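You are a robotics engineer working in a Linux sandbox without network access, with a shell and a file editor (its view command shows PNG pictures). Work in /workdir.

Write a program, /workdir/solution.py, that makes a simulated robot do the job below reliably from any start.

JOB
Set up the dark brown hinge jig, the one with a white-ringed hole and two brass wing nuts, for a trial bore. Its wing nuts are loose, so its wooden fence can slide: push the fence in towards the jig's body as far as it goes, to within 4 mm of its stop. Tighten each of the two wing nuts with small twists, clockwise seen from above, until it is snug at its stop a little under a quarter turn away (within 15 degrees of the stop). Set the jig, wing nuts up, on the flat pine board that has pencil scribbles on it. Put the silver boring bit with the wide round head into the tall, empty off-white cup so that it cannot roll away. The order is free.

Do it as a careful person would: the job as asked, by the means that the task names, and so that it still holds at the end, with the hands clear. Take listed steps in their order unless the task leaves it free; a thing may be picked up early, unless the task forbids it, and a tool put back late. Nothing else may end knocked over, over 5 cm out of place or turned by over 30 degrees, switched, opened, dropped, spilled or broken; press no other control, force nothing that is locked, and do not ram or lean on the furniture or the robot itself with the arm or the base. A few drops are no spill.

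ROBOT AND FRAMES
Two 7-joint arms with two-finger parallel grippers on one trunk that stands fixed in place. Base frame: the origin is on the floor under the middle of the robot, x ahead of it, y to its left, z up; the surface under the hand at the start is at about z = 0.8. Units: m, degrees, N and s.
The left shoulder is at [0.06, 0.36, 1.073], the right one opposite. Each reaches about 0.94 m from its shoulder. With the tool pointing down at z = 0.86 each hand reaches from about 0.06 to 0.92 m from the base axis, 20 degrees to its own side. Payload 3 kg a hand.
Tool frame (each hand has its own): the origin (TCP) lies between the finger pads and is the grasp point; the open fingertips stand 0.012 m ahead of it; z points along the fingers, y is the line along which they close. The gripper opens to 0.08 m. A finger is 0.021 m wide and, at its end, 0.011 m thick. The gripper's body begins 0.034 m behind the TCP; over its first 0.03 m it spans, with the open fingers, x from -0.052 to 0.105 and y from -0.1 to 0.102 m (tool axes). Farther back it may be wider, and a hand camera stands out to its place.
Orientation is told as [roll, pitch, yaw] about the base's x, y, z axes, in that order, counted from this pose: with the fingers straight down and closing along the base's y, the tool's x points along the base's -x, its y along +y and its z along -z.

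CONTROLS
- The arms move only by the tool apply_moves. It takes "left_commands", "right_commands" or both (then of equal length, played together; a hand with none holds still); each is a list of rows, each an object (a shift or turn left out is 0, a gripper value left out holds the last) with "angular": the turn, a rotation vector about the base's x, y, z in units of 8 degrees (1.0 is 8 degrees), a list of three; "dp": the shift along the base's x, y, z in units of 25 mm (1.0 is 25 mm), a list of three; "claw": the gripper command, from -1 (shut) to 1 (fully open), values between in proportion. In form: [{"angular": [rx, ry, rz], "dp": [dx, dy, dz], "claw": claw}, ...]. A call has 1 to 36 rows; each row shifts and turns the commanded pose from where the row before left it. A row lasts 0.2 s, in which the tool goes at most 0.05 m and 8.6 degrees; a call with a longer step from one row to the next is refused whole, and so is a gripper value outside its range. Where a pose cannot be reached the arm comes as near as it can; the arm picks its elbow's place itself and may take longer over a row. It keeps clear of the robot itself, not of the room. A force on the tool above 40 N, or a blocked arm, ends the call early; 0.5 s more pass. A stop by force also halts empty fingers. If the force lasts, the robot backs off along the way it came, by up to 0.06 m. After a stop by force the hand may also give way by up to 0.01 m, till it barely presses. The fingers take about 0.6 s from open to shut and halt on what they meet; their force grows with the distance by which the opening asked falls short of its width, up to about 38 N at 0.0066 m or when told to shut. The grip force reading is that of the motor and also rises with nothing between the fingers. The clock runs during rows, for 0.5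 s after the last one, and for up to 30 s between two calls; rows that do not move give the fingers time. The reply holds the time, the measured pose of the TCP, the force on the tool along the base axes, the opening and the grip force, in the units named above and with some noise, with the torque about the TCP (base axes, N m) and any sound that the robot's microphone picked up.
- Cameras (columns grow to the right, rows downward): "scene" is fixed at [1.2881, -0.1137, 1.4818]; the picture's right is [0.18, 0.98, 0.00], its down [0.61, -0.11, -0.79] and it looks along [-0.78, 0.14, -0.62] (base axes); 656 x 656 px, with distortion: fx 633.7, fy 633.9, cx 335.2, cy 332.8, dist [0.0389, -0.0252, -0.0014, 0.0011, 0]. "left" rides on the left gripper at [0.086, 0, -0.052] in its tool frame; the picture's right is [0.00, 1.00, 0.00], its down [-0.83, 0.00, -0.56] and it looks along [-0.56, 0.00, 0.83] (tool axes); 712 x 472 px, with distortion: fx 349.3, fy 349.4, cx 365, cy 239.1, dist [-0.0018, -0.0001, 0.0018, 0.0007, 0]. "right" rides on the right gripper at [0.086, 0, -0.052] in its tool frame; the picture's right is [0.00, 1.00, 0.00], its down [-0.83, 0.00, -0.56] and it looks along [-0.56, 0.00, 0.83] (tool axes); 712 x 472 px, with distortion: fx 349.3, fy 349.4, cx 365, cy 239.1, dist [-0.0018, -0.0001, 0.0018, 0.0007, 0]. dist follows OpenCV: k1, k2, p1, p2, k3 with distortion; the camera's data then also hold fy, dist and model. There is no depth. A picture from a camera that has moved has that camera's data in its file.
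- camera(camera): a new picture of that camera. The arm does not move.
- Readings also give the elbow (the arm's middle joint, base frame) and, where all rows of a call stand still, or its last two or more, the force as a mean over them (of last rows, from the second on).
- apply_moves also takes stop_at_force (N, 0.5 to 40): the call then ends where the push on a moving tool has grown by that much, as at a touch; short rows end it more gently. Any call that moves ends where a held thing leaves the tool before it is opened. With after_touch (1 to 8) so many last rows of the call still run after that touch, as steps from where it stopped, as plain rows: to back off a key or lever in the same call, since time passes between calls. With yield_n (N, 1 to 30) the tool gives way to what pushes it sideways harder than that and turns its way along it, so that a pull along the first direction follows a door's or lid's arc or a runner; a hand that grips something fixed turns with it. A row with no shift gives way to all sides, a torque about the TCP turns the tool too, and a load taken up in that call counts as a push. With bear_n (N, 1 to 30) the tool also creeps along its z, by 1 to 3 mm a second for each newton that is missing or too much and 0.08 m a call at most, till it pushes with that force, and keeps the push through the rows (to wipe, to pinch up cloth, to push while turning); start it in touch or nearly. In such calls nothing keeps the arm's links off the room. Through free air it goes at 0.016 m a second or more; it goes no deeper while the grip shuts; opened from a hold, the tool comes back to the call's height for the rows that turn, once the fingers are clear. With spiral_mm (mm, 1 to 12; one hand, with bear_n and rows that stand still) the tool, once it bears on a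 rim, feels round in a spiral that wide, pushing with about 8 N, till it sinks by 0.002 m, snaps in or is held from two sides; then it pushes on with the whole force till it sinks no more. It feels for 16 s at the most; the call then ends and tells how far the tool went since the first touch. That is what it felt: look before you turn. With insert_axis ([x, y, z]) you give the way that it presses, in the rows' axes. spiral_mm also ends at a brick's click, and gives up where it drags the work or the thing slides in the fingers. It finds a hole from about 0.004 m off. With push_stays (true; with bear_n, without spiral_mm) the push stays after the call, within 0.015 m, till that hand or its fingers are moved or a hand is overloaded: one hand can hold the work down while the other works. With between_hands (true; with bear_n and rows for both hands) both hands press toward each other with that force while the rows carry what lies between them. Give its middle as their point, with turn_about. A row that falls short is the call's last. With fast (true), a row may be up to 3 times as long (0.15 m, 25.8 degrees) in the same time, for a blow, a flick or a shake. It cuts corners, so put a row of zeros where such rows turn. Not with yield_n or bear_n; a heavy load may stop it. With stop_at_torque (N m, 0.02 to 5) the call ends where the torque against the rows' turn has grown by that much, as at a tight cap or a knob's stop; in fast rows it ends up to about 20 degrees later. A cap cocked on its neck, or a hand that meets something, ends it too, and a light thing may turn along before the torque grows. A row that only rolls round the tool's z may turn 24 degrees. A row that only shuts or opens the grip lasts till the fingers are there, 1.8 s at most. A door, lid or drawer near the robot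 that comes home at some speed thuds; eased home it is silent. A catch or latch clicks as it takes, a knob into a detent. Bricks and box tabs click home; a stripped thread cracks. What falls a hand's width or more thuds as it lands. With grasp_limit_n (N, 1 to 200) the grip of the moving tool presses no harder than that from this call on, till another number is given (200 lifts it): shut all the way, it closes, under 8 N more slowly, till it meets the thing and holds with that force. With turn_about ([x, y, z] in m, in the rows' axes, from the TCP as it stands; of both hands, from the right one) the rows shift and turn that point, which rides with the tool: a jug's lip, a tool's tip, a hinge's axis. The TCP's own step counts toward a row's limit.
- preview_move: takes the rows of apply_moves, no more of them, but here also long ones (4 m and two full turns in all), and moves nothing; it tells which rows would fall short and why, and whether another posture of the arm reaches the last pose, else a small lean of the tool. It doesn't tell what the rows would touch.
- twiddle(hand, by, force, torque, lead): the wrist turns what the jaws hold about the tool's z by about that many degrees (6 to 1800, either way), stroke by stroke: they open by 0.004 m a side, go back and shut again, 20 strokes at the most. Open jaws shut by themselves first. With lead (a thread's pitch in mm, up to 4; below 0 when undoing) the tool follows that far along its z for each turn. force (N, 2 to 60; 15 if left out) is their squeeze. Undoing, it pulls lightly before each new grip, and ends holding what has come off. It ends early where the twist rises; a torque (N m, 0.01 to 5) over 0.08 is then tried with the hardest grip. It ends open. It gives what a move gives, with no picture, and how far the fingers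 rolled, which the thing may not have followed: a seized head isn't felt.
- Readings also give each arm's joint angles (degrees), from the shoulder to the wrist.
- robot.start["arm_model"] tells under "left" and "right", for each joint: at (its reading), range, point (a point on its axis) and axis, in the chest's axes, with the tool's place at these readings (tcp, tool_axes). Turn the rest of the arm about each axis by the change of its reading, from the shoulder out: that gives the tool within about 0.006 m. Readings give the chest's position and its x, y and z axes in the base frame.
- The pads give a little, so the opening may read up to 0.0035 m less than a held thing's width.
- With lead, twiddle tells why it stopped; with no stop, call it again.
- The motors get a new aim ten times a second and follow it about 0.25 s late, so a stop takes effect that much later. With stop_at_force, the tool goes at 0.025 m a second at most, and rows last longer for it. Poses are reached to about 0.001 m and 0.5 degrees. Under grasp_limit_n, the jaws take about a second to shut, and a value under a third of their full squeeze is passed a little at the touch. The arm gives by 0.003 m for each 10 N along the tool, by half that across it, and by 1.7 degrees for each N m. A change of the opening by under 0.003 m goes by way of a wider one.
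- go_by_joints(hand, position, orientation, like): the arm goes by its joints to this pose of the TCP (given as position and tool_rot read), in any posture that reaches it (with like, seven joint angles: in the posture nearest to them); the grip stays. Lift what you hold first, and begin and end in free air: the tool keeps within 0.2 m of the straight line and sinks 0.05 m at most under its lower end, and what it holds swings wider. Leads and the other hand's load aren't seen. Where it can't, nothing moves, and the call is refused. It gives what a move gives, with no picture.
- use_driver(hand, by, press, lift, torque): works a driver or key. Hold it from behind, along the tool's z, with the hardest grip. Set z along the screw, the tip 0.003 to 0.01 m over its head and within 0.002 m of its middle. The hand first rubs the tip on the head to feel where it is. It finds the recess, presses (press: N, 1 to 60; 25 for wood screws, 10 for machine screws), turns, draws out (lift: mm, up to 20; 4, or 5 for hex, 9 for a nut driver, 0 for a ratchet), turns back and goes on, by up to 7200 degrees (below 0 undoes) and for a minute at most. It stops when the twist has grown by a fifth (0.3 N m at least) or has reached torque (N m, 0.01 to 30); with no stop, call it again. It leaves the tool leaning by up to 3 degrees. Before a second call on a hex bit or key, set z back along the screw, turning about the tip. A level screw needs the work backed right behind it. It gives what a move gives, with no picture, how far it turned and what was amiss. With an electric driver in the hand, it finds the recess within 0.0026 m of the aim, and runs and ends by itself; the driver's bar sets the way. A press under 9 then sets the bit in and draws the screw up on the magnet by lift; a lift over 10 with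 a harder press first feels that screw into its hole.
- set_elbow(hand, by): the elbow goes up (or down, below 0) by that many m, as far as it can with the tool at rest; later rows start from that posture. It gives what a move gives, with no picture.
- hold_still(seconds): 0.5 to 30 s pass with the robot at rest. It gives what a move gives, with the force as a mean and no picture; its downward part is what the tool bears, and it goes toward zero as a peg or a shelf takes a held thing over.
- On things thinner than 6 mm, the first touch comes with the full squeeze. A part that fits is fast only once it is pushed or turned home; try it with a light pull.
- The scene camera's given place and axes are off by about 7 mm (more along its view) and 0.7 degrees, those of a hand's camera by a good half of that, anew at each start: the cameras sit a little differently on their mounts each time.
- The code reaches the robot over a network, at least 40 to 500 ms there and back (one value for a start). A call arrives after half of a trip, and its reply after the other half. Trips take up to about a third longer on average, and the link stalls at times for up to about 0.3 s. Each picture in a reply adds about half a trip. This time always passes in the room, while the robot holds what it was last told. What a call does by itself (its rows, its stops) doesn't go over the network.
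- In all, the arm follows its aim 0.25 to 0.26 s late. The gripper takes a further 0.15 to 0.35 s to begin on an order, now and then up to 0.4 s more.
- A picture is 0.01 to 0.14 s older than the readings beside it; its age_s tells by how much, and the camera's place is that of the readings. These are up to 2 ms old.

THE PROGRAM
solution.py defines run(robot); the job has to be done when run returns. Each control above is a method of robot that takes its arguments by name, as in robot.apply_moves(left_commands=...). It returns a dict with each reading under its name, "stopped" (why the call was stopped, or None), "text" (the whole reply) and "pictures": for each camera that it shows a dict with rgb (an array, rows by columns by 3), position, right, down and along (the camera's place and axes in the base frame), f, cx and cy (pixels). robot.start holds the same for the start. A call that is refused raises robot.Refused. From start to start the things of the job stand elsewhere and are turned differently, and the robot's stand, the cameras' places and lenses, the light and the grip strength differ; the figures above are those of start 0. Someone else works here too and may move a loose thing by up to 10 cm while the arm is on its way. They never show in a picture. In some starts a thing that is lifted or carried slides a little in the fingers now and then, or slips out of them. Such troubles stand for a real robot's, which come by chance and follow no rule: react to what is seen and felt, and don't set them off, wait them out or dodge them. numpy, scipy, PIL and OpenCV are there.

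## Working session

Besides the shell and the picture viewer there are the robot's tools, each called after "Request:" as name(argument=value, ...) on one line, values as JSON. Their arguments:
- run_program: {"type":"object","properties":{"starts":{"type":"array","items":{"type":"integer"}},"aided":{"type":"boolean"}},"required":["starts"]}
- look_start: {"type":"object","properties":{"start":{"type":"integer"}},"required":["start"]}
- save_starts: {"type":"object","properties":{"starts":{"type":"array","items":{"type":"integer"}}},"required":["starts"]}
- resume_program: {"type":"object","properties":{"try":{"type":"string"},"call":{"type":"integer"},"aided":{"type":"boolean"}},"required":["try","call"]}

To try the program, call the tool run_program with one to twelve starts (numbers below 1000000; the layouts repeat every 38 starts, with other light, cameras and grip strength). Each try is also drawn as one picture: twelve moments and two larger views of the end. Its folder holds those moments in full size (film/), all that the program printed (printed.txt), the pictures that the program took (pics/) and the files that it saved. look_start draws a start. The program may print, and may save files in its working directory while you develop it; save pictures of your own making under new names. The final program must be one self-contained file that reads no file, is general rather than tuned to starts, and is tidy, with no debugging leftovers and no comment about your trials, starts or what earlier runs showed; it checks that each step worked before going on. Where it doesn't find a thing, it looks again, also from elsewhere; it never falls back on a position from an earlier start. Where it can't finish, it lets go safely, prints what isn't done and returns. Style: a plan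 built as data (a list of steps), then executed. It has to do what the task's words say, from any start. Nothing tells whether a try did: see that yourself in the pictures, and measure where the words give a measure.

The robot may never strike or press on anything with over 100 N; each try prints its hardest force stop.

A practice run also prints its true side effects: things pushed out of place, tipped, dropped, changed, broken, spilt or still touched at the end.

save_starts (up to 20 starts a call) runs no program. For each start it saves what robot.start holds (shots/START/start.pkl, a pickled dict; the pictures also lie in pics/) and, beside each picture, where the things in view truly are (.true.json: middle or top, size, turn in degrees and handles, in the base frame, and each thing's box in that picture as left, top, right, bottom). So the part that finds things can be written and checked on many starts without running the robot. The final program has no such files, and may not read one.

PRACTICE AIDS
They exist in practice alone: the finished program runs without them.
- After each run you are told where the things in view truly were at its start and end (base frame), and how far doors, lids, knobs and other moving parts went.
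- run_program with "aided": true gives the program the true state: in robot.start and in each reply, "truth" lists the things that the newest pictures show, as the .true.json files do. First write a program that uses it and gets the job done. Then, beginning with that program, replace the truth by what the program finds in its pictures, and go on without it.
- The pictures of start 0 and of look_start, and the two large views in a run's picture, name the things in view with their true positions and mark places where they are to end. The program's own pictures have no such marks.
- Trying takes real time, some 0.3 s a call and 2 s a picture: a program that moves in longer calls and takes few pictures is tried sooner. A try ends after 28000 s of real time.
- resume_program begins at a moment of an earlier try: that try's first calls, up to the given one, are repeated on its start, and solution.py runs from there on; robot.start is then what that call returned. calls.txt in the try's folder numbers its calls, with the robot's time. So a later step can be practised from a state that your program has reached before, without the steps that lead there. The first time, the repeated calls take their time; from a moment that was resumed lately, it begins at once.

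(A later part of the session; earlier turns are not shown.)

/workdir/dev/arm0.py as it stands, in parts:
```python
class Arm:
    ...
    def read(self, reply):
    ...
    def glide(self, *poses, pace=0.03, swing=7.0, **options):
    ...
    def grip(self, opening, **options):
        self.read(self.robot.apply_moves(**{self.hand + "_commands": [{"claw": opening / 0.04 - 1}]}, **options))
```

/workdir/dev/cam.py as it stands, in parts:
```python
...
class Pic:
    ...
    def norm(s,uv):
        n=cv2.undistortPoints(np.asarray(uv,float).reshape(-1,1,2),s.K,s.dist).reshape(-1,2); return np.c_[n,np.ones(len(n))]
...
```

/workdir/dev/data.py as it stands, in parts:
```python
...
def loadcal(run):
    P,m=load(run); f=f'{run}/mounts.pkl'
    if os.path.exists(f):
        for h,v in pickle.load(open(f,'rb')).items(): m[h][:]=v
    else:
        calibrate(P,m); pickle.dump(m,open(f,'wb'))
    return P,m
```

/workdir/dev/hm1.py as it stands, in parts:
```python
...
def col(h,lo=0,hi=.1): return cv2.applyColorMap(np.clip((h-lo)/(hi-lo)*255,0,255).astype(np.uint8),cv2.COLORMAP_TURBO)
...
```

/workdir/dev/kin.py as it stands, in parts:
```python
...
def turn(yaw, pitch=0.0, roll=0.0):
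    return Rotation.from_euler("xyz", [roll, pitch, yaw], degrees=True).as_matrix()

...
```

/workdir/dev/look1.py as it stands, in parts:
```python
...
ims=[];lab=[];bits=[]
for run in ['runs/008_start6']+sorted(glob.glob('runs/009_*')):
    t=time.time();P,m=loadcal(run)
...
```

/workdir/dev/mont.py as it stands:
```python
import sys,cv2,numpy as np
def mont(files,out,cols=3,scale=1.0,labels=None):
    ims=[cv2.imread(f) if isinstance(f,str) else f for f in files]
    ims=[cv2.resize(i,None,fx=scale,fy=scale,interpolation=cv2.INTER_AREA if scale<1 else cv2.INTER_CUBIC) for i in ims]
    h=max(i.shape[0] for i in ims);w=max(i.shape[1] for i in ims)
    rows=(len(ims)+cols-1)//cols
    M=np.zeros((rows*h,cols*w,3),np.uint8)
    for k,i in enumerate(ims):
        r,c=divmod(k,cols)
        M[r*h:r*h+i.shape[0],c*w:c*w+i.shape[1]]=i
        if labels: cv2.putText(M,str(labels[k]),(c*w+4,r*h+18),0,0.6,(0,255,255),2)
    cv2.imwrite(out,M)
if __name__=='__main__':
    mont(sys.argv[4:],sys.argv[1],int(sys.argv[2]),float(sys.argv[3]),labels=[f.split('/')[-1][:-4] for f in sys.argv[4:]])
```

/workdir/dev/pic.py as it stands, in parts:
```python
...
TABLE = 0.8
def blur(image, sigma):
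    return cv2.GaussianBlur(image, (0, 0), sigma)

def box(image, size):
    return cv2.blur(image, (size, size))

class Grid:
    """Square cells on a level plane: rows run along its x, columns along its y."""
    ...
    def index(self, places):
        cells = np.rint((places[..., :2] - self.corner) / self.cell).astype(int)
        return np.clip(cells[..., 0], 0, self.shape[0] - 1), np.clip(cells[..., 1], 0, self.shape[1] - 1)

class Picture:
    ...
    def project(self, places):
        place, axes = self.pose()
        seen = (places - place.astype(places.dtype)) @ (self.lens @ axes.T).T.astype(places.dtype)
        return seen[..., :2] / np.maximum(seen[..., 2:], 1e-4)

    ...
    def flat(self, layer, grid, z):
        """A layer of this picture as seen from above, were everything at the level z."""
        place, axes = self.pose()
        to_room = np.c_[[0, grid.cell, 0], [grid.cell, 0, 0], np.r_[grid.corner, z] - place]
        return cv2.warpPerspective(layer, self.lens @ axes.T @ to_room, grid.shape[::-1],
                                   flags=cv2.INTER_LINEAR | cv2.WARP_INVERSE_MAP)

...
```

```bash
cd /workdir; cat > dev/x7.py <<'E'

UP=np.array([0,0,1.])
def run(robot):
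    a=Arm(robot,'left')
    def jig(tag=''):
        T={t['name']:t for t in robot.camera(camera='scene')['truth']}; j=T['hinge boring jig']
        print(tag,'jig',j['centre'],j['yaw'],j['tilt'],'f',T['jig fence']['now'],'slid mm',round(1000*(a.place[2]-.007-j['centre'][2])))
    def show(tag): print('  ',tag,'t',a.reply['time'],a.place,'F',a.force,'o',a.opening,a.reply['left_finger_force'],a.stopped)
    p=a.place.copy(); R=a.rot
    for pace in(.02,.02,.01,.004,.02,.035):
        a.glide((p+.059*UP,R),pace=pace); show('lift %g'%pace); jig()
        if a.stopped: a.grip(.064)
        a.glide((p+.015*UP,R)); a.glide((p,R),pace=.004,stop_at_force=8); a.grip(.064); a.glide((p,R)); a.grip(0); show('shut')
    a.grip(.064); a.glide((p+.06*UP,R))
E
cat dev/kin.py dev/arm0.py dev/x7.py > solution.py
```

```text
(no output)
```

Request:
resume_program(try="012_start1", call=13, aided=true)

```text
start 1: the program ran to its end; ended at 68 s after 44 calls; force stops 0; side effects: none; picture: runs/014_start1/film.png
truly, at the start (base frame, m): jig fence middle [0.784, 0.172, 0.813], slid to 0.02 (shut 0.0, open 0.02); jig right wing cam middle [0.708, 0.174, 0.833], turned to 80.0 degrees (shut 0.0, open 80.0); jig left wing cam middle [0.772, 0.097, 0.833], turned to 80.0 degrees (shut 0.0, open 80.0); hinge boring jig middle [0.725, 0.123, 0.812], turned 129.0 degrees; pencil-marked pine board middle [0.49, 0.054, 0.809], turned 112.0 degrees; hinge cup bit middle [0.258, -0.237, 0.818], turned -9.0 degrees; mixing cup middle [0.391, 0.337, 0.845], turned 44.0 degrees; left long clamp screw handle middle [0.651, -0.118, 0.852], turned to 0.0 degrees (shut -3888.0, open 216.0); left long clamp clutch tab middle [0.689, -0.083, 0.853], turned to -0.0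 degrees (shut 0.0, open 9.0); left long clamp sliding jaw middle [0.704, -0.066, 0.853], slid to 0.8765 (shut 0.068, open 1.0); left long clamp swivel pad middle [0.758, -0.124, 0.852], slid to 0.0 (shut -0.027, open 0.002); steel nail middle [0.565, 0.31, 0.846], slid to 0.0 (shut -0.012, open 0.02); copper nail middle [0.565, 0.44, 0.846], slid to 0.0 (shut -0.012, open 0.02); pine block with nails middle [0.565, 0.37, 0.819], turned -90.0 degrees; corner block middle [0.834, -0.134, 0.838], turned -90.0 degrees; sander switch middle [0.705, 0.409, 0.857], slid to 0.0 (shut 0.0, open 0.016)
truly, at the end (base frame, m): jig fence middle [0.776, 0.167, 0.813], slid to -0.0 (shut 0.0, open 0.02); jig right wing cam middle [0.716, 0.182, 0.833], turned to 80.0 degrees (shut 0.0, open 80.0); jig left wing cam middle [0.779, 0.105, 0.833], turned to 80.0 degrees (shut 0.0, open 80.0); hinge boring jig middle [0.732, 0.132, 0.812], turned 129.0 degrees; pencil-marked pine board middle [0.49, 0.054, 0.809], turned 112.0 degrees; hinge cup bit middle [0.258, -0.237, 0.818], turned -9.0 degrees; mixing cup middle [0.391, 0.337, 0.845], turned 44.0 degrees; wood chip middle [0.953, 0.043, 0.802], turned -90.0 degrees; left long clamp sliding jaw middle [0.704, -0.066, 0.853], slid to 0.8765 (shut 0.068, open 1.0); sander pad middle [0.74, 0.4, 0.808], turned to 0.0 degrees (shut 0.0, open 360.0); steel nail middle [0.565, 0.31, 0.846], slid to 0.0 (shut -0.012, open 0.02); cordless palm sander middle [0.74, 0.416, 0.855], turned -90.0 degrees; left long clamp clutch tab middle [0.689, -0.083, 0.853], turned to -0.0 degrees (shut 0.0, open 9.0); corner block middle [0.834, -0.134, 0.838], turned -90.0 degrees; left long clamp swivel pad middle [0.758, -0.124, 0.852], slid to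 0.0 (shut -0.027, open 0.002); pine block with nails middle [0.565, 0.37, 0.819], turned -90.0 degrees
truly, parts that move: jig fence slides from 0 (shut) to 20 (open) mm: 20 at the start, -0 to 20 on the way, -0 at the end; jig right wing cam turns from 0 (shut) to 80 (open) degrees: 80 at the start, 80 to 80 on the way, 80 at the end; jig left wing cam turns from 0 (shut) to 80 (open) degrees: 80 at the start, 80 to 80 on the way, 80 at the end; left long clamp screw handle turns from -3888 (shut) to 216 (open) degrees: 0 at the start, 0 to 0 on the way, 0 at the end; left long clamp clutch tab turns from 0 (shut) to 9 (open) degrees: -0 at the start, -0 to -0 on the way, -0 at the end; left long clamp sliding jaw slides from 68 (shut) to 1000 (open) mm: 876.5 at the start, 876.5 to 876.5 on the way, 876.5 at the end; left long clamp swivel pad slides from -27 (shut) to 2 (open) mm: 0 at the start, 0 to 0 on the way, 0 at the end; steel nail slides from -12 (shut) to 20 (open) mm: 0 at the start, 0 to 0 on the way, 0 at the end
   lift 0.02 t 17.9 [0.7652 0.1577 0.8776] F [-0.2 -0.5 -3.8] o 0.0536 23.1 None
 jig [0.734, 0.13, 0.87] 129.0 0 f -0.0 slid mm 1
   shut t 24.1 [0.7651 0.1584 0.8187] F [-0.4   0.13  0.33] o 0.0539 23.3 None
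   lift 0.02 t 25.4 [0.7655 0.1582 0.8773] F [-0.1 -0.1 -3.8] o 0.0539 23.0 None
 jig [0.734, 0.13, 0.871] 129.0 0 f -0.0 slid mm -1
   shut t 31.7 [0.7648 0.1582 0.8187] F [-0.11  0.35  0.49] o 0.0536 22.6 None
   lift 0.01 t 33.5 [0.7656 0.1578 0.8785] F [ 0.6  0.5 -5.2] o 0.0536 22.8 None
 jig [0.734, 0.13, 0.872] 129.0 0 f -0.0 slid mm -1
   shut t 40.1 [0.7656 0.158  0.8197] F [-0.37  0.07  0.61] o 0.0541 23.2 None
   lift 0.004 t 43.7 [0.7652 0.1586 0.8774] F [-0.2 -0.5 -4.2] o 0.0541 23.2 None
 jig [0.734, 0.131, 0.87] 129.0 0 f -0.0 slid mm 0
   shut t 49.8 [0.7655 0.158  0.8187] F [-0.28 -0.14  0.42] o 0.0537 23.0 None
   lift 0.02 t 51.0 [0.7651 0.1587 0.8779] F [ 0.3  0.5 -4. ] o 0.0537 22.9 None
 jig [0.734, 0.131, 0.871] 129.0 0 f -0.0 slid mm 0
   shut t 57.0 [0.7652 0.1585 0.8185] F [-0.39  0.1   0.25] o 0.0538 22.8 None
   lift 0.035 t 58.8 [0.7656 0.1561 0.8784] F [ 1.5  0.1 -4.3] o 0.0538 22.9 None
 jig [0.734, 0.129, 0.872] 129.0 0 f -0.0 slid mm -1
   shut t 65.6 [0.7653 0.1576 0.8185] F [-0.63  0.05  0.29] o 0.0538 23.4 None
```

```bash
cd /workdir; cat > dev/x7.py <<'E'

UP=np.array([0,0,1.])
def run(robot):
    a=Arm(robot,'left')
    def show(tag): print('  ',tag,'t',a.reply['time'],a.place,'F',a.force,'o',a.opening,a.stopped)
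    def rows(r,**k): a.read(robot.apply_moves(left_commands=r,**k))
    show('start')
    rows([{'angular':[0,0,0]}]*3+[{'angular':[0,0,-.5]}]*5,bear_n=20); show('twist'); print(a.reply['text'][:400])
    a.read(robot.hold_still(seconds=.5)); show('hold')
    a.grip(.016); show('open')
    rows([{'dp':[0,0,0]}]*2); show('zero')
    rows([{'dp':[0,0,.2]}]); show('+5')
    rows([{'dp':[0,0,.2]}]); show('+5')
    a.glide((np.r_[a.place[:2],.8465],a.rot)); show('to P')
    a.grip(0); show('shut')
    rows([{'angular':[0,0,0]}]*3+[{'angular':[0,0,-.5]}]*5,bear_n=20); show('twist')
    rows([{'dp':[0,0,0]}]*2); show('zero')
    rows([{'angular':[0,0,-.5]}]*5,bear_n=20); show('twist')
    rows([{'dp':[0,0,0]}]*2,bear_n=1); show('bear1')
    rows([{'dp':[0,0,0]}]*2); show('zero')
    a.grip(.016); show('open')
    rows([{'dp':[0,0,.2]}]); show('+5')
    rows([{'dp':[0,0,1]}]*2); show('+50')
E
cat dev/kin.py dev/arm0.py dev/x7.py > solution.py
```

```text
(no output)
```

Request:
resume_program(try="012_start1", call=30)

```text
start 1: the program ran to its end; ended at 57 s after 16 calls; force stops 0; side effects: none; picture: runs/015_start1/film.png
truly, at the start (base frame, m): jig fence middle [0.784, 0.172, 0.813], slid to 0.02 (shut 0.0, open 0.02); jig right wing cam middle [0.708, 0.174, 0.833], turned to 80.0 degrees (shut 0.0, open 80.0); jig left wing cam middle [0.772, 0.097, 0.833], turned to 80.0 degrees (shut 0.0, open 80.0); hinge boring jig middle [0.725, 0.123, 0.812], turned 129.0 degrees; pencil-marked pine board middle [0.49, 0.054, 0.809], turned 112.0 degrees; hinge cup bit middle [0.258, -0.237, 0.818], turned -9.0 degrees; mixing cup middle [0.391, 0.337, 0.845], turned 44.0 degrees; left long clamp screw handle middle [0.651, -0.118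, 0.852], turned to 0.0 degrees (shut -3888.0, open 216.0); left long clamp clutch tab middle [0.689, -0.083, 0.853], turned to -0.0 degrees (shut 0.0, open 9.0); left long clamp sliding jaw middle [0.704, -0.066, 0.853], slid to 0.8765 (shut 0.068, open 1.0); left long clamp swivel pad middle [0.758, -0.124, 0.852], slid to 0.0 (shut -0.027, open 0.002); steel nail middle [0.565, 0.31, 0.846], slid to 0.0 (shut -0.012, open 0.02); copper nail middle [0.565, 0.44, 0.846], slid to 0.0 (shut -0.012, open 0.02); pine block with nails middle [0.565, 0.37, 0.819], turned -90.0 degrees; corner block middle [0.834, -0.134, 0.838], turned -90.0 degrees; sander switch middle [0.705, 0.409, 0.857], slid to 0.0 (shut 0.0, open 0.016)
truly, at the end (base frame, m): jig fence middle [0.537, 0.07, 0.832], slid to -0.0 (shut 0.0, open 0.02); jig left wing cam middle [0.521, 0.01, 0.852], turned to 80.0 degrees (shut 0.0, open 80.0); hinge boring jig middle [0.485, 0.049, 0.831], turned 112.0 degrees; pencil-marked pine board middle [0.49, 0.054, 0.809], turned 112.0 degrees; hinge cup bit middle [0.258, -0.237, 0.818], turned -9.0 degrees; mixing cup middle [0.391, 0.337, 0.845], turned 44.0 degrees; left long clamp sliding jaw middle [0.704, -0.066, 0.853], slid to 0.8765 (shut 0.068, open 1.0); wood chip middle [0.953, 0.043, 0.802], turned -90.0 degrees; left long clamp clutch tab middle [0.689, -0.083, 0.853], turned to -0.0 degrees (shut 0.0, open 9.0); corner block middle [0.834, -0.134, 0.838], turned -90.0 degrees; left long clamp swivel pad middle [0.758, -0.124, 0.852], slid to 0.0 (shut -0.027, open 0.002); left long clamp screw handle middle [0.651, -0.118, 0.852], turned to 0.0 degrees (shut -3888.0, open 216.0); steel nail middle [0.565, 0.31, 0.846], slid to 0.0 (shut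 -0.012, open 0.02); sander pad middle [0.74, 0.4, 0.808], turned to 0.0 degrees (shut 0.0, open 360.0); cordless palm sander middle [0.74, 0.416, 0.855], turned -90.0 degrees; pine block with nails middle [0.565, 0.37, 0.819], turned -90.0 degrees
truly, parts that move: jig fence slides from 0 (shut) to 20 (open) mm: 20 at the start, -0 to 20 on the way, -0 at the end; jig right wing cam turns from 0 (shut) to 80 (open) degrees: 80 at the start, 80 to 80 on the way, 80 at the end; jig left wing cam turns from 0 (shut) to 80 (open) degrees: 80 at the start, 80 to 80 on the way, 80 at the end; left long clamp screw handle turns from -3888 (shut) to 216 (open) degrees: 0 at the start, 0 to 0 on the way, 0 at the end; left long clamp clutch tab turns from 0 (shut) to 9 (open) degrees: -0 at the start, -0 to -0 on the way, -0 at the end; left long clamp sliding jaw slides from 68 (shut) to 1000 (open) mm: 876.5 at the start, 876.5 to 876.5 on the way, 876.5 at the end; left long clamp swivel pad slides from -27 (shut) to 2 (open) mm: 0 at the start, 0 to 0 on the way, 0 at the end; steel nail slides from -12 (shut) to 20 (open) mm: 0 at the start, 0 to 0 on the way, 0 at the end
   start t 36.9 [0.7797 0.1035 0.845 ] F [-0.07 -0.19 -0.16] o 0.0 None
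   twist t 39.1 [0.7807 0.1021 0.8122] F [-4.6 -0.5 18.5] o 0.0 None
time: 39.1
left_position: [0.7807, 0.1021, 0.8122]
left_tool_rot: [0.2, 0.2, -150.9]
left_ft_force: [-4.6, -0.5, 18.5]
left_ft_torque: [-0.05, 0.19, 0.01]
left_opening: 0.0
left_finger_force: 18.3
left_joint angles: [15.9, 59.0, 5.9, 65.4, -6.0, 55.6, -128.6]
left_elbow: [0.3595, 0.2684, 1.167]
right_position: [0.3494, -0.4503, 1.1504]
right_tool_rot: [0.1, -0.1, 0.1]
right_ft_force: [0.3, -0.7, -
   hold t 40.2 [0.7807 0.1021 0.8122] F [-4.49  0.15 18.34] o 0.0 None
   open t 42.2 [0.7807 0.1023 0.8123] F [ 0.23 -0.29 -0.01] o 0.0158 None
   zero t 43.2 [0.7807 0.1023 0.8123] F [-0.06  0.18 -0.14] o 0.0158 None
   +5 t 44.0 [0.7806 0.1023 0.8123] F [ 0.2 -1.4  9.1] o 0.0158 None
   +5 t 44.8 [0.7797 0.1032 0.812 ] F [ 2.2 -0.8  3.5] o 0.0163 None
   to P t 45.7 [0.7793 0.1046 0.8439] F [-0.1 -0.5 -0.5] o 0.0159 None
   shut t 46.9 [0.7793 0.1047 0.8443] F [0.14 0.17 0.01] o 0.0 None
   twist t 49.0 [0.7809 0.1029 0.812 ] F [-5.  -1.3 18.4] o 0.0 None
   zero t 50.0 [0.7809 0.1029 0.812 ] F [-3.93 -0.19 18.35] o 0.0 None
   twist t 51.6 [0.7807 0.0998 0.8122] F [-6.  -5.8 20.2] o 0.0 None
   bear1 t 52.6 [0.7801 0.1026 0.812 ] F [-0.38 -5.06  8.27] o 0.0 None
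   zero t 53.5 [0.7801 0.1026 0.812 ] F [-0.25 -3.45  4.81] o 0.0 None
   open t 55.1 [0.78   0.1027 0.812 ] F [0.08 0.03 0.31] o 0.0159 None
   +5 t 55.9 [0.7795 0.1046 0.8142] F [ 0.  -0.6  0.2] o 0.0159 None
   +50 t 57.0 [0.7789 0.1041 0.8651] F [0.1 0.8 0.7] o 0.0159 None
```

```bash
cd /workdir; cat > dev/relief.py <<'E'
import sys,time,glob;sys.path.insert(0,'dev')
from data import *
from mont import mont
from hm1 import col

def smoothed(cost, jump, step):
    """Sums the costs along rows and columns, with a price on each change of level."""
    total = np.zeros_like(cost)
    for turned, out in ((cost, total), (cost.transpose(1, 0, 2), total.transpose(1, 0, 2))):
        for order in (range(len(turned)), range(len(turned) - 1, -1, -1)):
            run = np.zeros_like(turned[0])
            for i in order:
                best = np.minimum(run, jump)
                best[:, 1:] = np.minimum(best[:, 1:], run[:, :-1] + step)
                best[:, :-1] = np.minimum(best[:, :-1], run[:, 1:] + step)
                run = turned[i] + best
                run -= run.min(1, keepdims=True)
                out[i] += run
    return total

def sweep(ps,grid,levels,mode=0,win=5):
    C=[];seen=None
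    layers=[]
    for p in ps:
        rgb=blur(np.log(p.rgb.astype(np.float32)+8),.8)
        m=p.flat(p.clear,grid,TABLE)>.99
        layers.append(np.dstack([rgb,cv2.erode(p.clear,np.ones((11,11)))]))
    for z in levels:
        G=[]
        for p,L in zip(ps,layers):
            f=p.flat(L,grid,z); c=f[...,3]>.99; l=f[...,:3].mean(2)
            d=l-blur(l,2.5); G.append((d,np.sqrt(box(d*d,win)+EPS),c,f[...,:3]))
        tot=0;n=0;best=np.full(grid.shape,2,np.float32)
        for (a,va,ca,fa),(b,vb,cb,fb) in itertools.combinations(G,2):
            ok=ca&cb; s=1-box(a*b,win)/(va*vb)+np.minimum(box(np.abs(fa-fb).mean(2),3)*KC,.6)
            tot=tot+s*ok;n=n+ok;best=np.where(ok,np.minimum(best,s),best)
        c=np.where(n>0,(1-KB)*tot/np.maximum(n,1)+KB*best,.9)
        if seen is None: seen=n
        C.append(c)
    C=np.stack(C,2).astype(np.float32)
    return C,seen
EPS=1e-4;KC=1.;KB=.3
if __name__=='__main__':
    ims=[]
    for run,tags in (('008_start6',['hinge boring jig']),('009_start49',['hinge boring jig']),('009_start62',['hinge boring jig']),('009_start70',['hinge cup bit']),('009_start51',['pencil-marked pine board']),('009_start74',['pencil-marked pine board'])):
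        P,m=loadcal('runs/'+run)
        ps=[p for p in P if p.tag in tags]
        c=ps[0].truth[tags[0]]['centre']
        grid=Grid(c,.24,.24,.002); levels=np.arange(.8,.92,.004)
        t=time.time();C,n=sweep(ps,grid,levels);t1=time.time()
        S=smoothed(C,2.,.3);print(t1-t,time.time()-t1,[np.round(p.told_place-c,2).tolist() for p in ps])
        h=levels[S.argmin(2)]-.8; a=col(h); a[n<1]=0; a[(n>0)&(n<3)]//=2
        b=col(levels[C.argmin(2)]-.8); b[n<1]=0
        ims+=[ps[1].flat(ps[1].rgb,grid,.824)[:,:,::-1],a,b]
    mont(ims,'dev/v.png',6,1.1)
E
python3 dev/relief.py
```

```text
1.133617639541626 0.11389541625976562 [[0.09, -0.0, 0.24], [-0.04, -0.04, 0.25], [-0.0, 0.09, 0.24]]
1.1689016819000244 0.11045479774475098 [[0.1, 0.03, 0.27], [-0.03, -0.05, 0.28], [-0.15, -0.0, 0.25], [-0.03, 0.1, 0.27]]
1.1723332405090332 0.10783529281616211 [[0.1, -0.0, 0.27], [-0.04, -0.04, 0.28], [-0.15, 0.04, 0.25], [-0.0, 0.1, 0.27]]
0.7342140674591064 0.11005997657775879 [[0.09, -0.0, 0.23], [-0.03, -0.03, 0.25], [0.0, 0.09, 0.23]]
0.7838506698608398 0.1026754379272461 [[0.13, -0.04, 0.27], [-0.01, 0.03, 0.3], [-0.09, -0.09, 0.27]]
0.8342018127441406 0.10221338272094727 [[0.13, 0.04, 0.27], [-0.01, -0.03, 0.3], [-0.09, 0.1, 0.27]]
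```

View /workdir/dev/v.png

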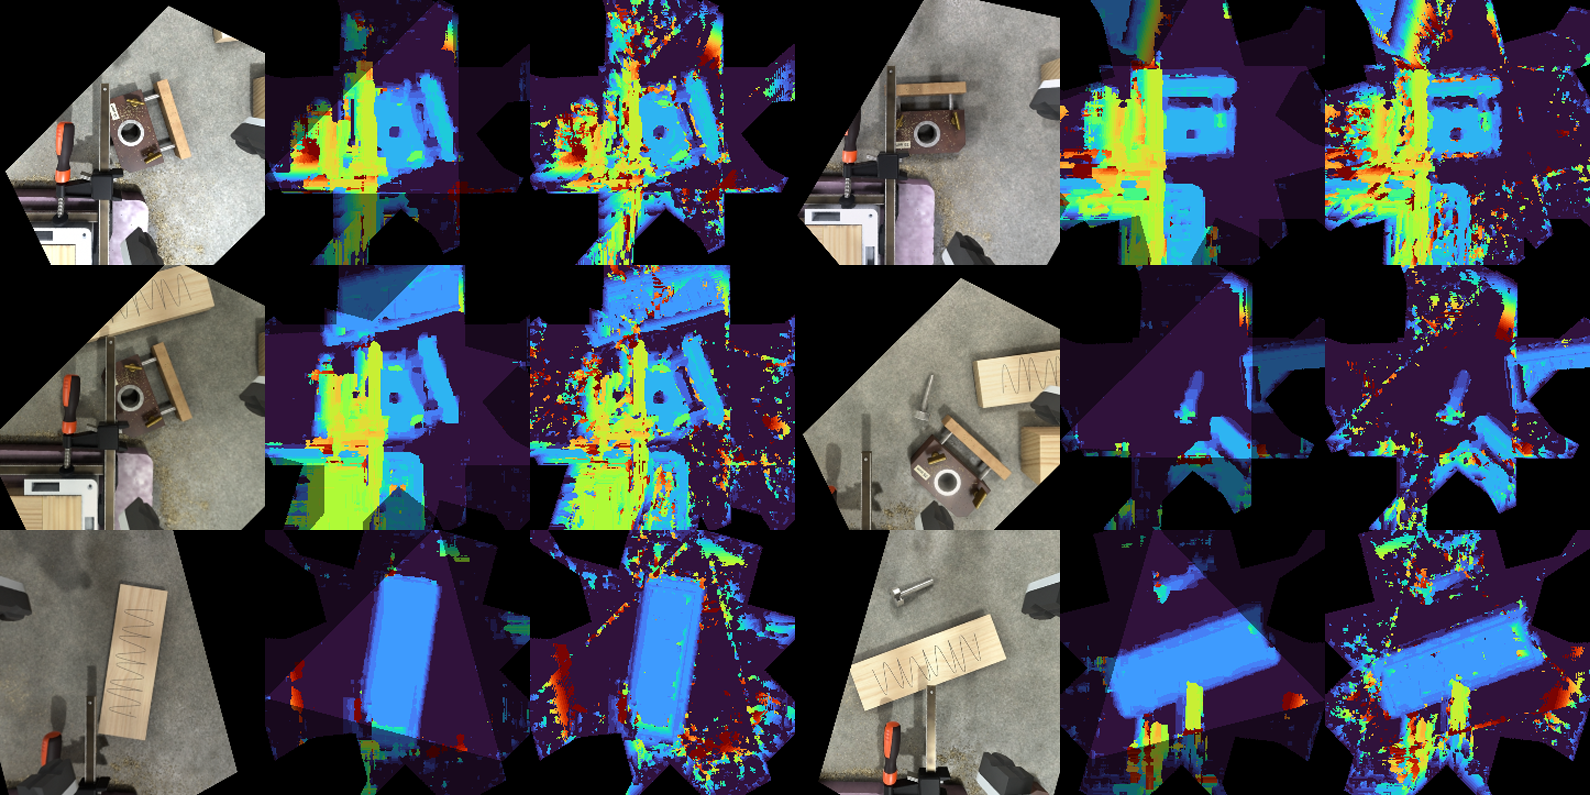

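```bash
cd /workdir; cat > dev/relief2.py <<'E'
import sys,time,glob;sys.path.insert(0,'dev')
from data import *
from mont import mont
from hm1 import col
from relief import smoothed

def relief(ps,grid,levels,KC=1.,jump=1.5,step=.25,win=5,pw=1.):
    layers=[]
    for p in ps:
        sigma=.4*grid.cell*p.lens[0,0]/(p.told_place[2]-TABLE)
        rgb=np.log(p.rgb.astype(np.float32)+8)
        l=blur(p.light,sigma); l-=np.median(l)
        w=blur(rgb[...,0]-rgb[...,2],sigma); w-=np.median(w)
        layers.append(np.dstack([l,w,cv2.erode(p.clear,np.ones((11,11)))]))
    C=[]
    for z in levels:
        S=Q=N=L=LL=0
        for p,layer in zip(ps,layers):
            l,w,c=cv2.split(p.flat(layer,grid,z)); c=(c>.99).astype(np.float32)
            d=l-box(l,5); u=d/np.sqrt(box(d*d,5)+1e-4)*c
            S=S+u;Q=Q+u*u;N=N+c
            v=(l+2*w)*c; L=L+v;LL=LL+v*v
        pairs=box(N*(N-1),win)
        agree=box(S*S-Q,win)/(pairs+PRI)
        spread=np.sqrt(np.maximum(LL-L*L/np.maximum(N,1),0)/np.maximum(N-1,1))
        C.append(np.where(N>1,-agree+KC*np.minimum(box(spread,3),.6),.2*KC))
        if z==levels[0]: n=N
    C=np.stack(C,2).astype(np.float32)
    C[...,0]-=BIAS
    return C,n
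PRI=2;BIAS=.05
if __name__=='__main__':
    ims=[]
    for run in ('009_start49','009_start62','009_start70','009_start51'):
        P,m=loadcal('runs/'+run)
        grid=Grid([.62,0],.45,.72,.003); levels=np.arange(.8,.92,.004)
        for KC in (0,.7):
            t=time.time();C,n=relief(P,grid,levels,KC);t1=time.time()
            S=smoothed(C,1.2,.2);print(t1-t,time.time()-t1)
            h=levels[S.argmin(2)]-.8; a=col(h); a[n<2]=0; a[n==2]//=2
            ims.append(a)
        W=sum(p.flat(p.clear,grid,.81) for p in P)+1e-3
        ims.append((sum(p.flat(p.rgb*p.clear[...,None],grid,.81) for p in P)/W[...,None]).astype(np.uint8)[:,:,::-1])
    mont(ims,'dev/v.png',3,1.1)
E
python3 dev/relief2.py
```

```text
4.69283127784729 0.2762012481689453
4.388440847396851 0.2505669593811035
3.9302127361297607 0.2575094699859619
3.979339838027954 0.2557673454284668
4.531914234161377 0.24684858322143555
4.5078160762786865 0.2509946823120117
5.2093119621276855 0.2704496383666992
5.4709296226501465 0.37976837158203125
```

View /workdir/dev/v.png

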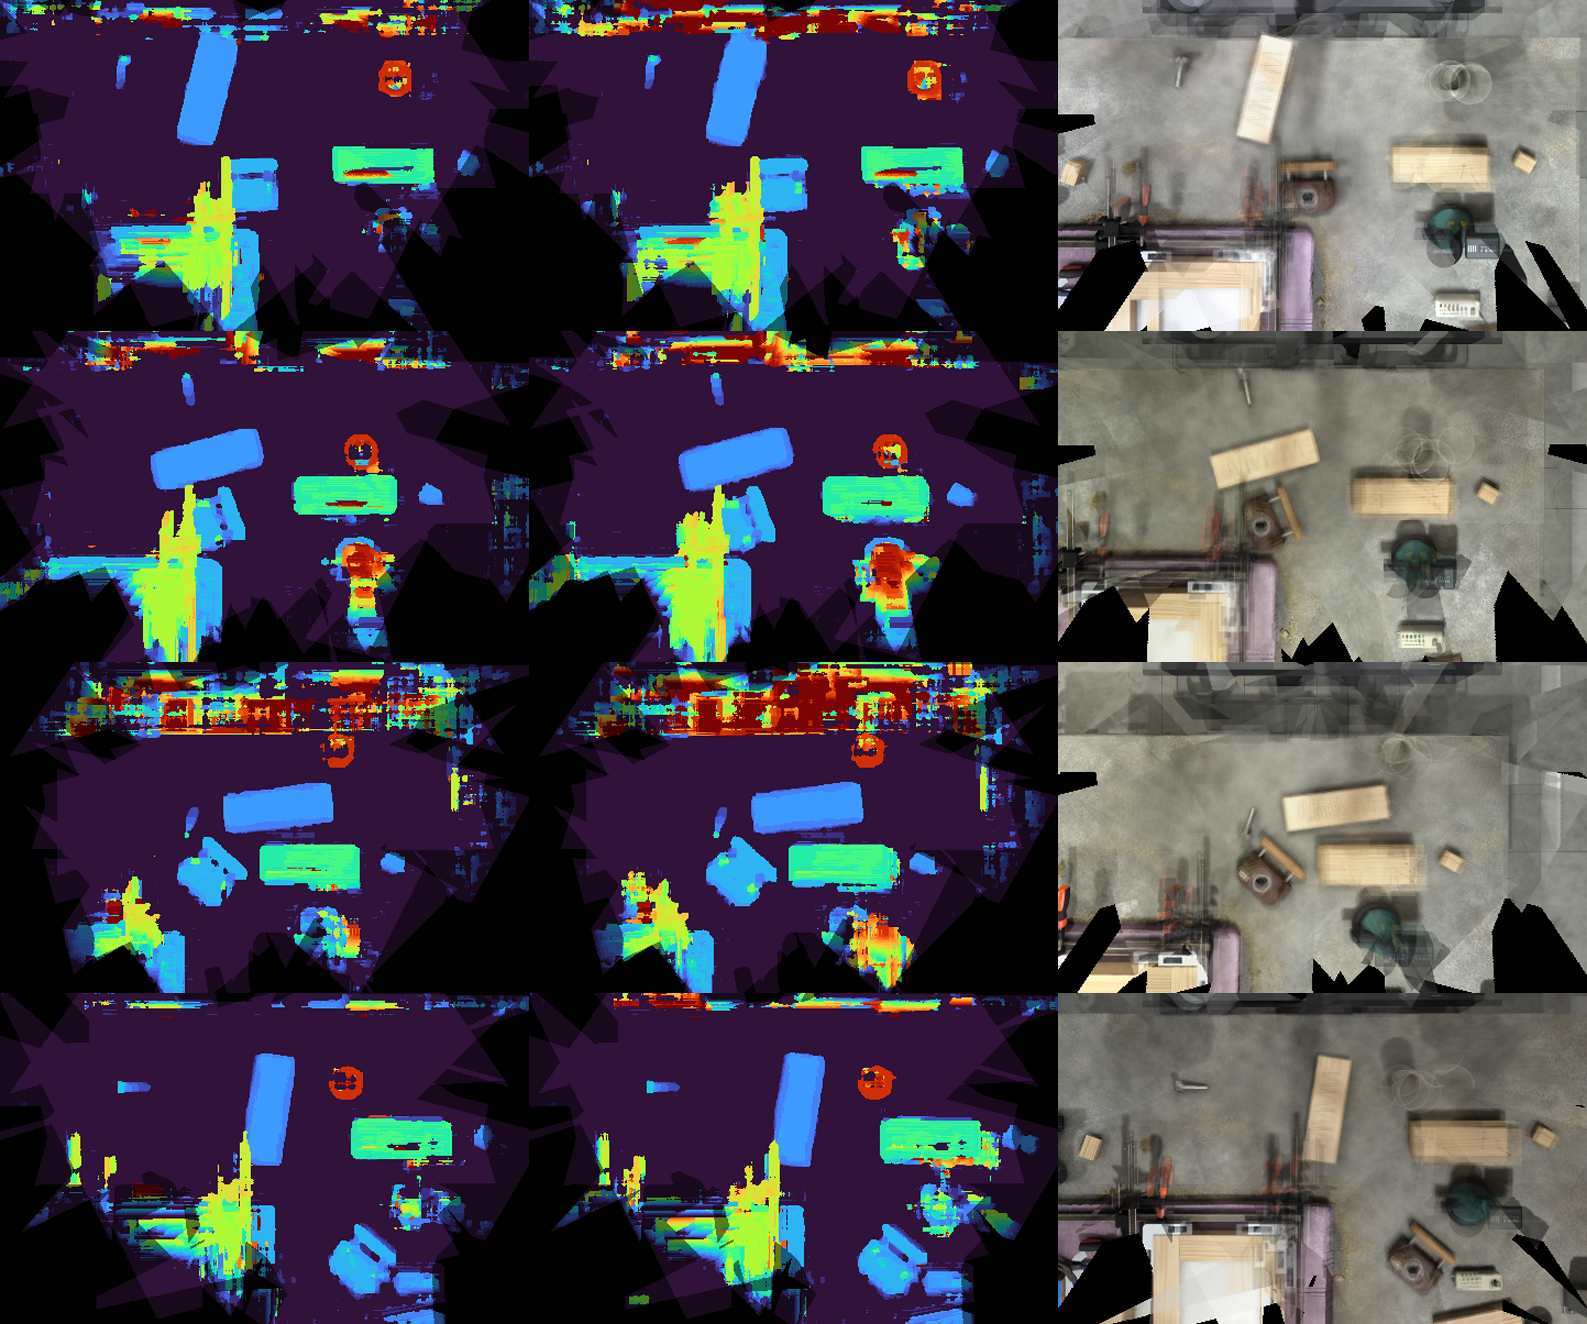

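```bash
cd /workdir; cat > dev/find.py <<'E'
import itertools
import cv2
import numpy as np
from scipy.spatial.transform import Rotation
from kin import *
from pic import *
UP = np.array([0.0, 0.0, 1.0])

def prepare(p):
    logs = np.log(p.rgb.astype(np.float32) + 8)
    red, green, blue = cv2.split(logs)
    p.tones = np.dstack([p.light, red - green, green - blue])
    xx = xy = yy = 0
    for tone, sigma, gain in zip(cv2.split(p.tones), (0.8, 1.3, 1.3), (1, 2, 2)):
        dy, dx = np.gradient(gain * blur(tone, sigma))
        xx, xy, yy = xx + dx * dx, xy + dx * dy, yy + dy * dy
    strength = xx + yy
    scale = strength + K * np.median(strength)
    p.edges = np.dstack([(yy - xx) / scale, -2 * xy / scale])
K=12

def sample(layer, pixels):
    flat = pixels.reshape(-1, pixels.shape[-2], 2).astype(np.float32)
    got = cv2.remap(layer, flat, None, cv2.INTER_LINEAR)
    return got.reshape(pixels.shape[:-1] + layer.shape[2:])

def line(a, b, facing=UP, weight=1.0):
    a, b = np.array(a, float), np.array(b, float)
    length = np.linalg.norm(b - a)
    count = int(length / 3) + 1
    return [np.r_[(a + (b - a) * (k + 0.5) / count) / 1000, (b - a) / length, facing, weight] for k in range(count)]

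def loop(corners, z, weight=1.0):
    return [e for a, b in zip(corners, corners[1:] + corners[:1]) for e in line((*a, z), (*b, z), UP, weight)]

def block(corners, top):
    feet = [e for a, b in zip(corners, corners[1:] + corners[:1])
            for e in line((*a, 0), (*b, 0), np.array([b[1] - a[1], a[0] - b[0], 0]) / np.hypot(b[1] - a[1], a[0] - b[0]), 0.5)]
    return loop(corners, top) + feet

def rectangle(x0, x1, y0, y1):
    return [(x0, y0), (x1, y0), (x1, y1), (x0, y1)]

def circle(x, y, radius, count=40):
    return [(x + radius * np.cos(a), y + radius * np.sin(a)) for a in np.arange(count) * 2 * np.pi / count]

def tube(x0, x1, radius):
    pass

JIG = np.array(block([(-70, -39), (70, -39), (70, 25), (56, 39), (-56, 39), (-70, 25)], 24)
               + loop(circle(0, 3, 17.5), 24, 1.5) + loop(circle(0, 3, 24), 24, 2) + loop(rectangle(31, 61, 15, 27), 24, 2))
FENCE = np.array(block(rectangle(-74, 74, -69.5, -49.5), 26))
BOARD = np.array(block(rectangle(-140, 140, -44.5, 44.5), 19))
CUP = np.array(loop(circle(0, 0, 40), 90) + loop(circle(0, 0, 37.5), 90))
def bit_model():
    edges=[]
    for y in (-5,-2.5,0,2.5,5): edges+=line((2,y,0),(70,y,0),UP,1 if abs(y)==5 else .5)
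    for y in (-5,0,5): edges+=line((80,y,0),(105,y,0),UP,-.7)+line((-45,y,0),(-22,y,0),UP,-.7)
    edges+=line((72,-4,0),(72,4,0),UP,3)
    ring=circle(0,0,17.5,36)
    for x in (-14,0):
        for a,b in zip(ring,ring[1:]+ring[:1]):
            edges+=line((x,*a),(x,*b),np.array([(x+7)/7*.5,a[0]/17.5,a[1]/17.5]),1.5)
    return np.array(edges)
BIT=bit_model()

def frames(poses):
    return Rotation.from_euler("ZYX", poses[..., 3:], degrees=True).as_matrix()

def agreement(model, poses, pictures):
    rots = frames(poses).transpose(0, 2, 1).astype(np.float32)
    model=model.astype(np.float32)
    places, along, facing = model[:, :3] @ rots + poses[:, None, :3].astype(np.float32), model[:, 3:6] @ rots, model[:, 6:9] @ rots
    total = full = 0
    for picture in pictures:
        pixels = picture.project(places)
        way = picture.project(places + 0.002 * along) - pixels
        u, v = np.moveaxis(way / (np.linalg.norm(way, axis=2, keepdims=True) + 1e-6), 2, 0)
        edges = sample(picture.edges, pixels)
        weights = model[:, 9] * sample(picture.clear, pixels) * (((picture.told_place.astype(np.float32) - places) * facing).sum(2) > 0)
        total = total + (weights * (edges[..., 0] * (u * u - v * v) + edges[..., 1] * 2 * u * v)).sum(1)
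        full = full + np.maximum(weights, 0).sum(1)
    return total / (full + 0.2 * np.maximum(model[:, 9],0).sum())

def refine(model, pose, pictures, spread, rounds=14):
    dice = np.random.default_rng(0)
    spread = np.array(spread, float)
    for _ in range(rounds):
        poses = pose + spread * dice.standard_normal((60, 6))
        poses[0] = pose
        best = poses[np.argsort(-agreement(model, poses, pictures))[:8]]
        spread = 0.55 * spread + 0.45 * np.sqrt(((best - pose) ** 2).mean(0))
        pose = best.mean(0)
    return pose, agreement(model, pose[None], pictures)[0]

def edge_field(pictures, grid, z):
    total = count = 0
    for p in pictures:
        sigma = 0.35 * grid.cell * p.lens[0, 0] / (p.told_place[2] - z)
        clear = cv2.erode(p.flat(p.clear, grid, z), np.ones((5, 5))) > 0.99
        tones = p.flat(blur(p.tones, sigma), grid, z) * np.float32([1, 2, 2])
        dx, dy = np.gradient(tones, axis=(0, 1))
        xx, xy, yy = (dx * dx).sum(2), (dx * dy).sum(2), (dy * dy).sum(2)
        if clear.any():
            scale = clear / (xx + yy + K * np.median((xx + yy)[clear]))
            total, count = total + np.dstack([(yy - xx) * scale, -2 * xy * scale]), count + clear
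    return (total / (count + 0.5)[..., None]).astype(np.float32)

def search(model, level, base, pictures, grid, yaws, keep=8):
    field = edge_field(pictures, grid, base + level)
    model = model[(np.abs(model[:, 2] - model[0,2]) < 0.006)]
    half = int(np.hypot(model[:, 0], model[:, 1]).max() / grid.cell) + 2
    best, best_yaw = np.full(grid.shape, -1.0), np.zeros(grid.shape)
    for yaw in yaws:
        cells = np.rint(model[:, :3] @ turn(yaw).T / grid.cell).astype(int) + half
        u, v, _ = (model[:, 3:6] @ turn(yaw).T).T
        stencil = np.zeros((2 * half + 1, 2 * half + 1, 2), np.float32)
        np.add.at(stencil, (cells[:, 0], cells[:, 1]), np.c_[u * u - v * v, 2 * u * v] * model[:, 9:] / np.maximum(model[:, 9], 0).sum())
        fit = sum(cv2.filter2D(field[..., k], -1, stencil[..., k], borderType=cv2.BORDER_CONSTANT) for k in (0, 1))
        best_yaw[fit > best] = yaw
        best = np.maximum(best, fit)
    peaks = np.argwhere(best == cv2.dilate(best, np.ones((9, 9))))
    peaks = peaks[np.argsort(-best[tuple(peaks.T)])[:keep]]
    return [(np.r_[grid.places(peak, base), best_yaw[tuple(peak)], 0, 0],best[tuple(peak)]) for peak in peaks]
E
cat > dev/t_find.py <<'E'
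import sys,time,glob;sys.path.insert(0,'dev')
from data import *
from find import *
def truth(p,name):
    t=p.truth[name]; c=np.array(t['centre']); 
    if name=='hinge cup bit': return np.r_[(c+turn(t['yaw'])@[-.0275,0,0])[:2],.816,t['yaw'],9,0]
    return np.r_[c[:2],.8,t['yaw'],0,0]
if __name__=='__main__':
  G=Grid([.62,-.03],.43,.76,.003)
  for run in ['runs/008_start6']+sorted(glob.glob('runs/009_*')):
    P,m=loadcal(run)
    for p in P: prepare(p)
    S=[p for p in P if p.tag=='survey']; o=run[-2:]
    for name,model,level,base,yaws in (('hinge boring jig',JIG,.024,.8,range(0,360,4)),('pencil-marked pine board',BOARD,.019,.8,range(0,180,2)),('mixing cup',CUP,.09,.8,[0]),('hinge cup bit',BIT,-.005,.816,range(0,360,6))):
        t=time.time();C=search(model,level,base,S,G,yaws,30); T=truth(P[-1],name)
        hit=[np.linalg.norm(c[:2]-T[:2])<.012 for c,s in C]
        k=hit.index(True) if any(hit) else -1
        o+=f' | {name[-3:]} r{k} {C[k][1]:.2f}/{[s for (c,s) in C if np.linalg.norm(c[:2]-T[:2])>.08][0]:.2f} {time.time()-t:.1f}s'
    print(o)
E
python3 dev/t_find.py
```

```text
t6 | jig r0 0.53/0.21 9.3s | ard r0 0.69/0.48 9.2s | cup r0 0.46/0.31 0.3s | bit r10 0.29/0.32 4.8s
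45 | jig r0 0.39/0.19 8.2s | ard r0 0.67/0.43 9.1s | cup r1 0.48/0.53 0.3s | bit r1 0.34/0.33 4.8s
47 | jig r0 0.50/0.21 8.3s | ard r0 0.64/0.43 8.9s | cup r1 0.42/0.50 0.3s | bit r1 0.33/0.33 4.6s
49 | jig r0 0.62/0.23 9.0s | ard r0 0.68/0.37 9.0s | cup r1 0.40/0.45 0.3s | bit r3 0.32/0.33 4.8s
51 | jig r0 0.58/0.19 8.5s | ard r0 0.64/0.41 8.8s | cup r1 0.46/0.48 0.3s | bit r18 0.29/0.36 4.9s
57 | jig r0 0.60/0.23 8.6s | ard r0 0.71/0.45 9.3s | cup r1 0.44/0.51 0.3s | bit r21 0.27/0.33 4.7s
58 | jig r0 0.57/0.21 8.8s | ard r0 0.71/0.47 9.9s | cup r1 0.49/0.54 0.4s | bit r-1 0.25/0.34 4.9s
62 | jig r0 0.48/0.23 8.3s | ard r0 0.69/0.46 9.1s | cup r1 0.45/0.47 0.3s | bit r0 0.33/0.31 4.9s
66 | jig r0 0.65/0.18 8.7s | ard r0 0.64/0.46 8.7s | cup r1 0.46/0.54 0.3s | bit r-1 0.26/0.35 4.6s
67 | jig r0 0.40/0.20 7.8s | ard r0 0.72/0.44 8.5s | cup r1 0.49/0.54 0.3s | bit r3 0.32/0.34 4.3s
68 | jig r0 0.69/0.21 7.6s | ard r0 0.66/0.42 8.3s | cup r0 0.50/0.45 0.3s | bit r11 0.30/0.37 4.4s
70 | jig r0 0.64/0.19 7.6s | ard r0 0.73/0.40 8.5s | cup r0 0.51/0.30 0.3s | bit r2 0.31/0.33 4.4s
74 | jig r0 0.59/0.20 8.2s | ard r0 0.67/0.42 8.4s | cup r1 0.45/0.52 0.3s | bit r1 0.30/0.31 4.6s
```

```bash
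cd /workdir; cat > dev/t2.py <<'E'
import sys,time,glob;sys.path.insert(0,'dev')
from relief2 import *
ims=[]
for run in ['runs/008_start6']+sorted(glob.glob('runs/009_*'))[:11]:
    P,m=loadcal(run); P=[p for p in P if p.tag=='survey']
    grid=Grid([.5,-.3],.33,.5,.0025); levels=np.r_[np.arange(.8,.92,.004)]
    C,n=relief(P,grid,levels,0); S=smoothed(C,1.2,.2)
    h=levels[S.argmin(2)]-.8; a=col(h,0,.06); a[n<2]=0; a[n==2]//=2
    i,j=grid.index(np.array(P[-1].truth['hinge cup bit']['centre'])); cv2.circle(a,(int(j),int(i)),28,(255,255,255),1)
    ims.append(a)
mont(ims,'dev/v.png',4,1)
E
python3 dev/t2.py
```

```text
(no output)
```

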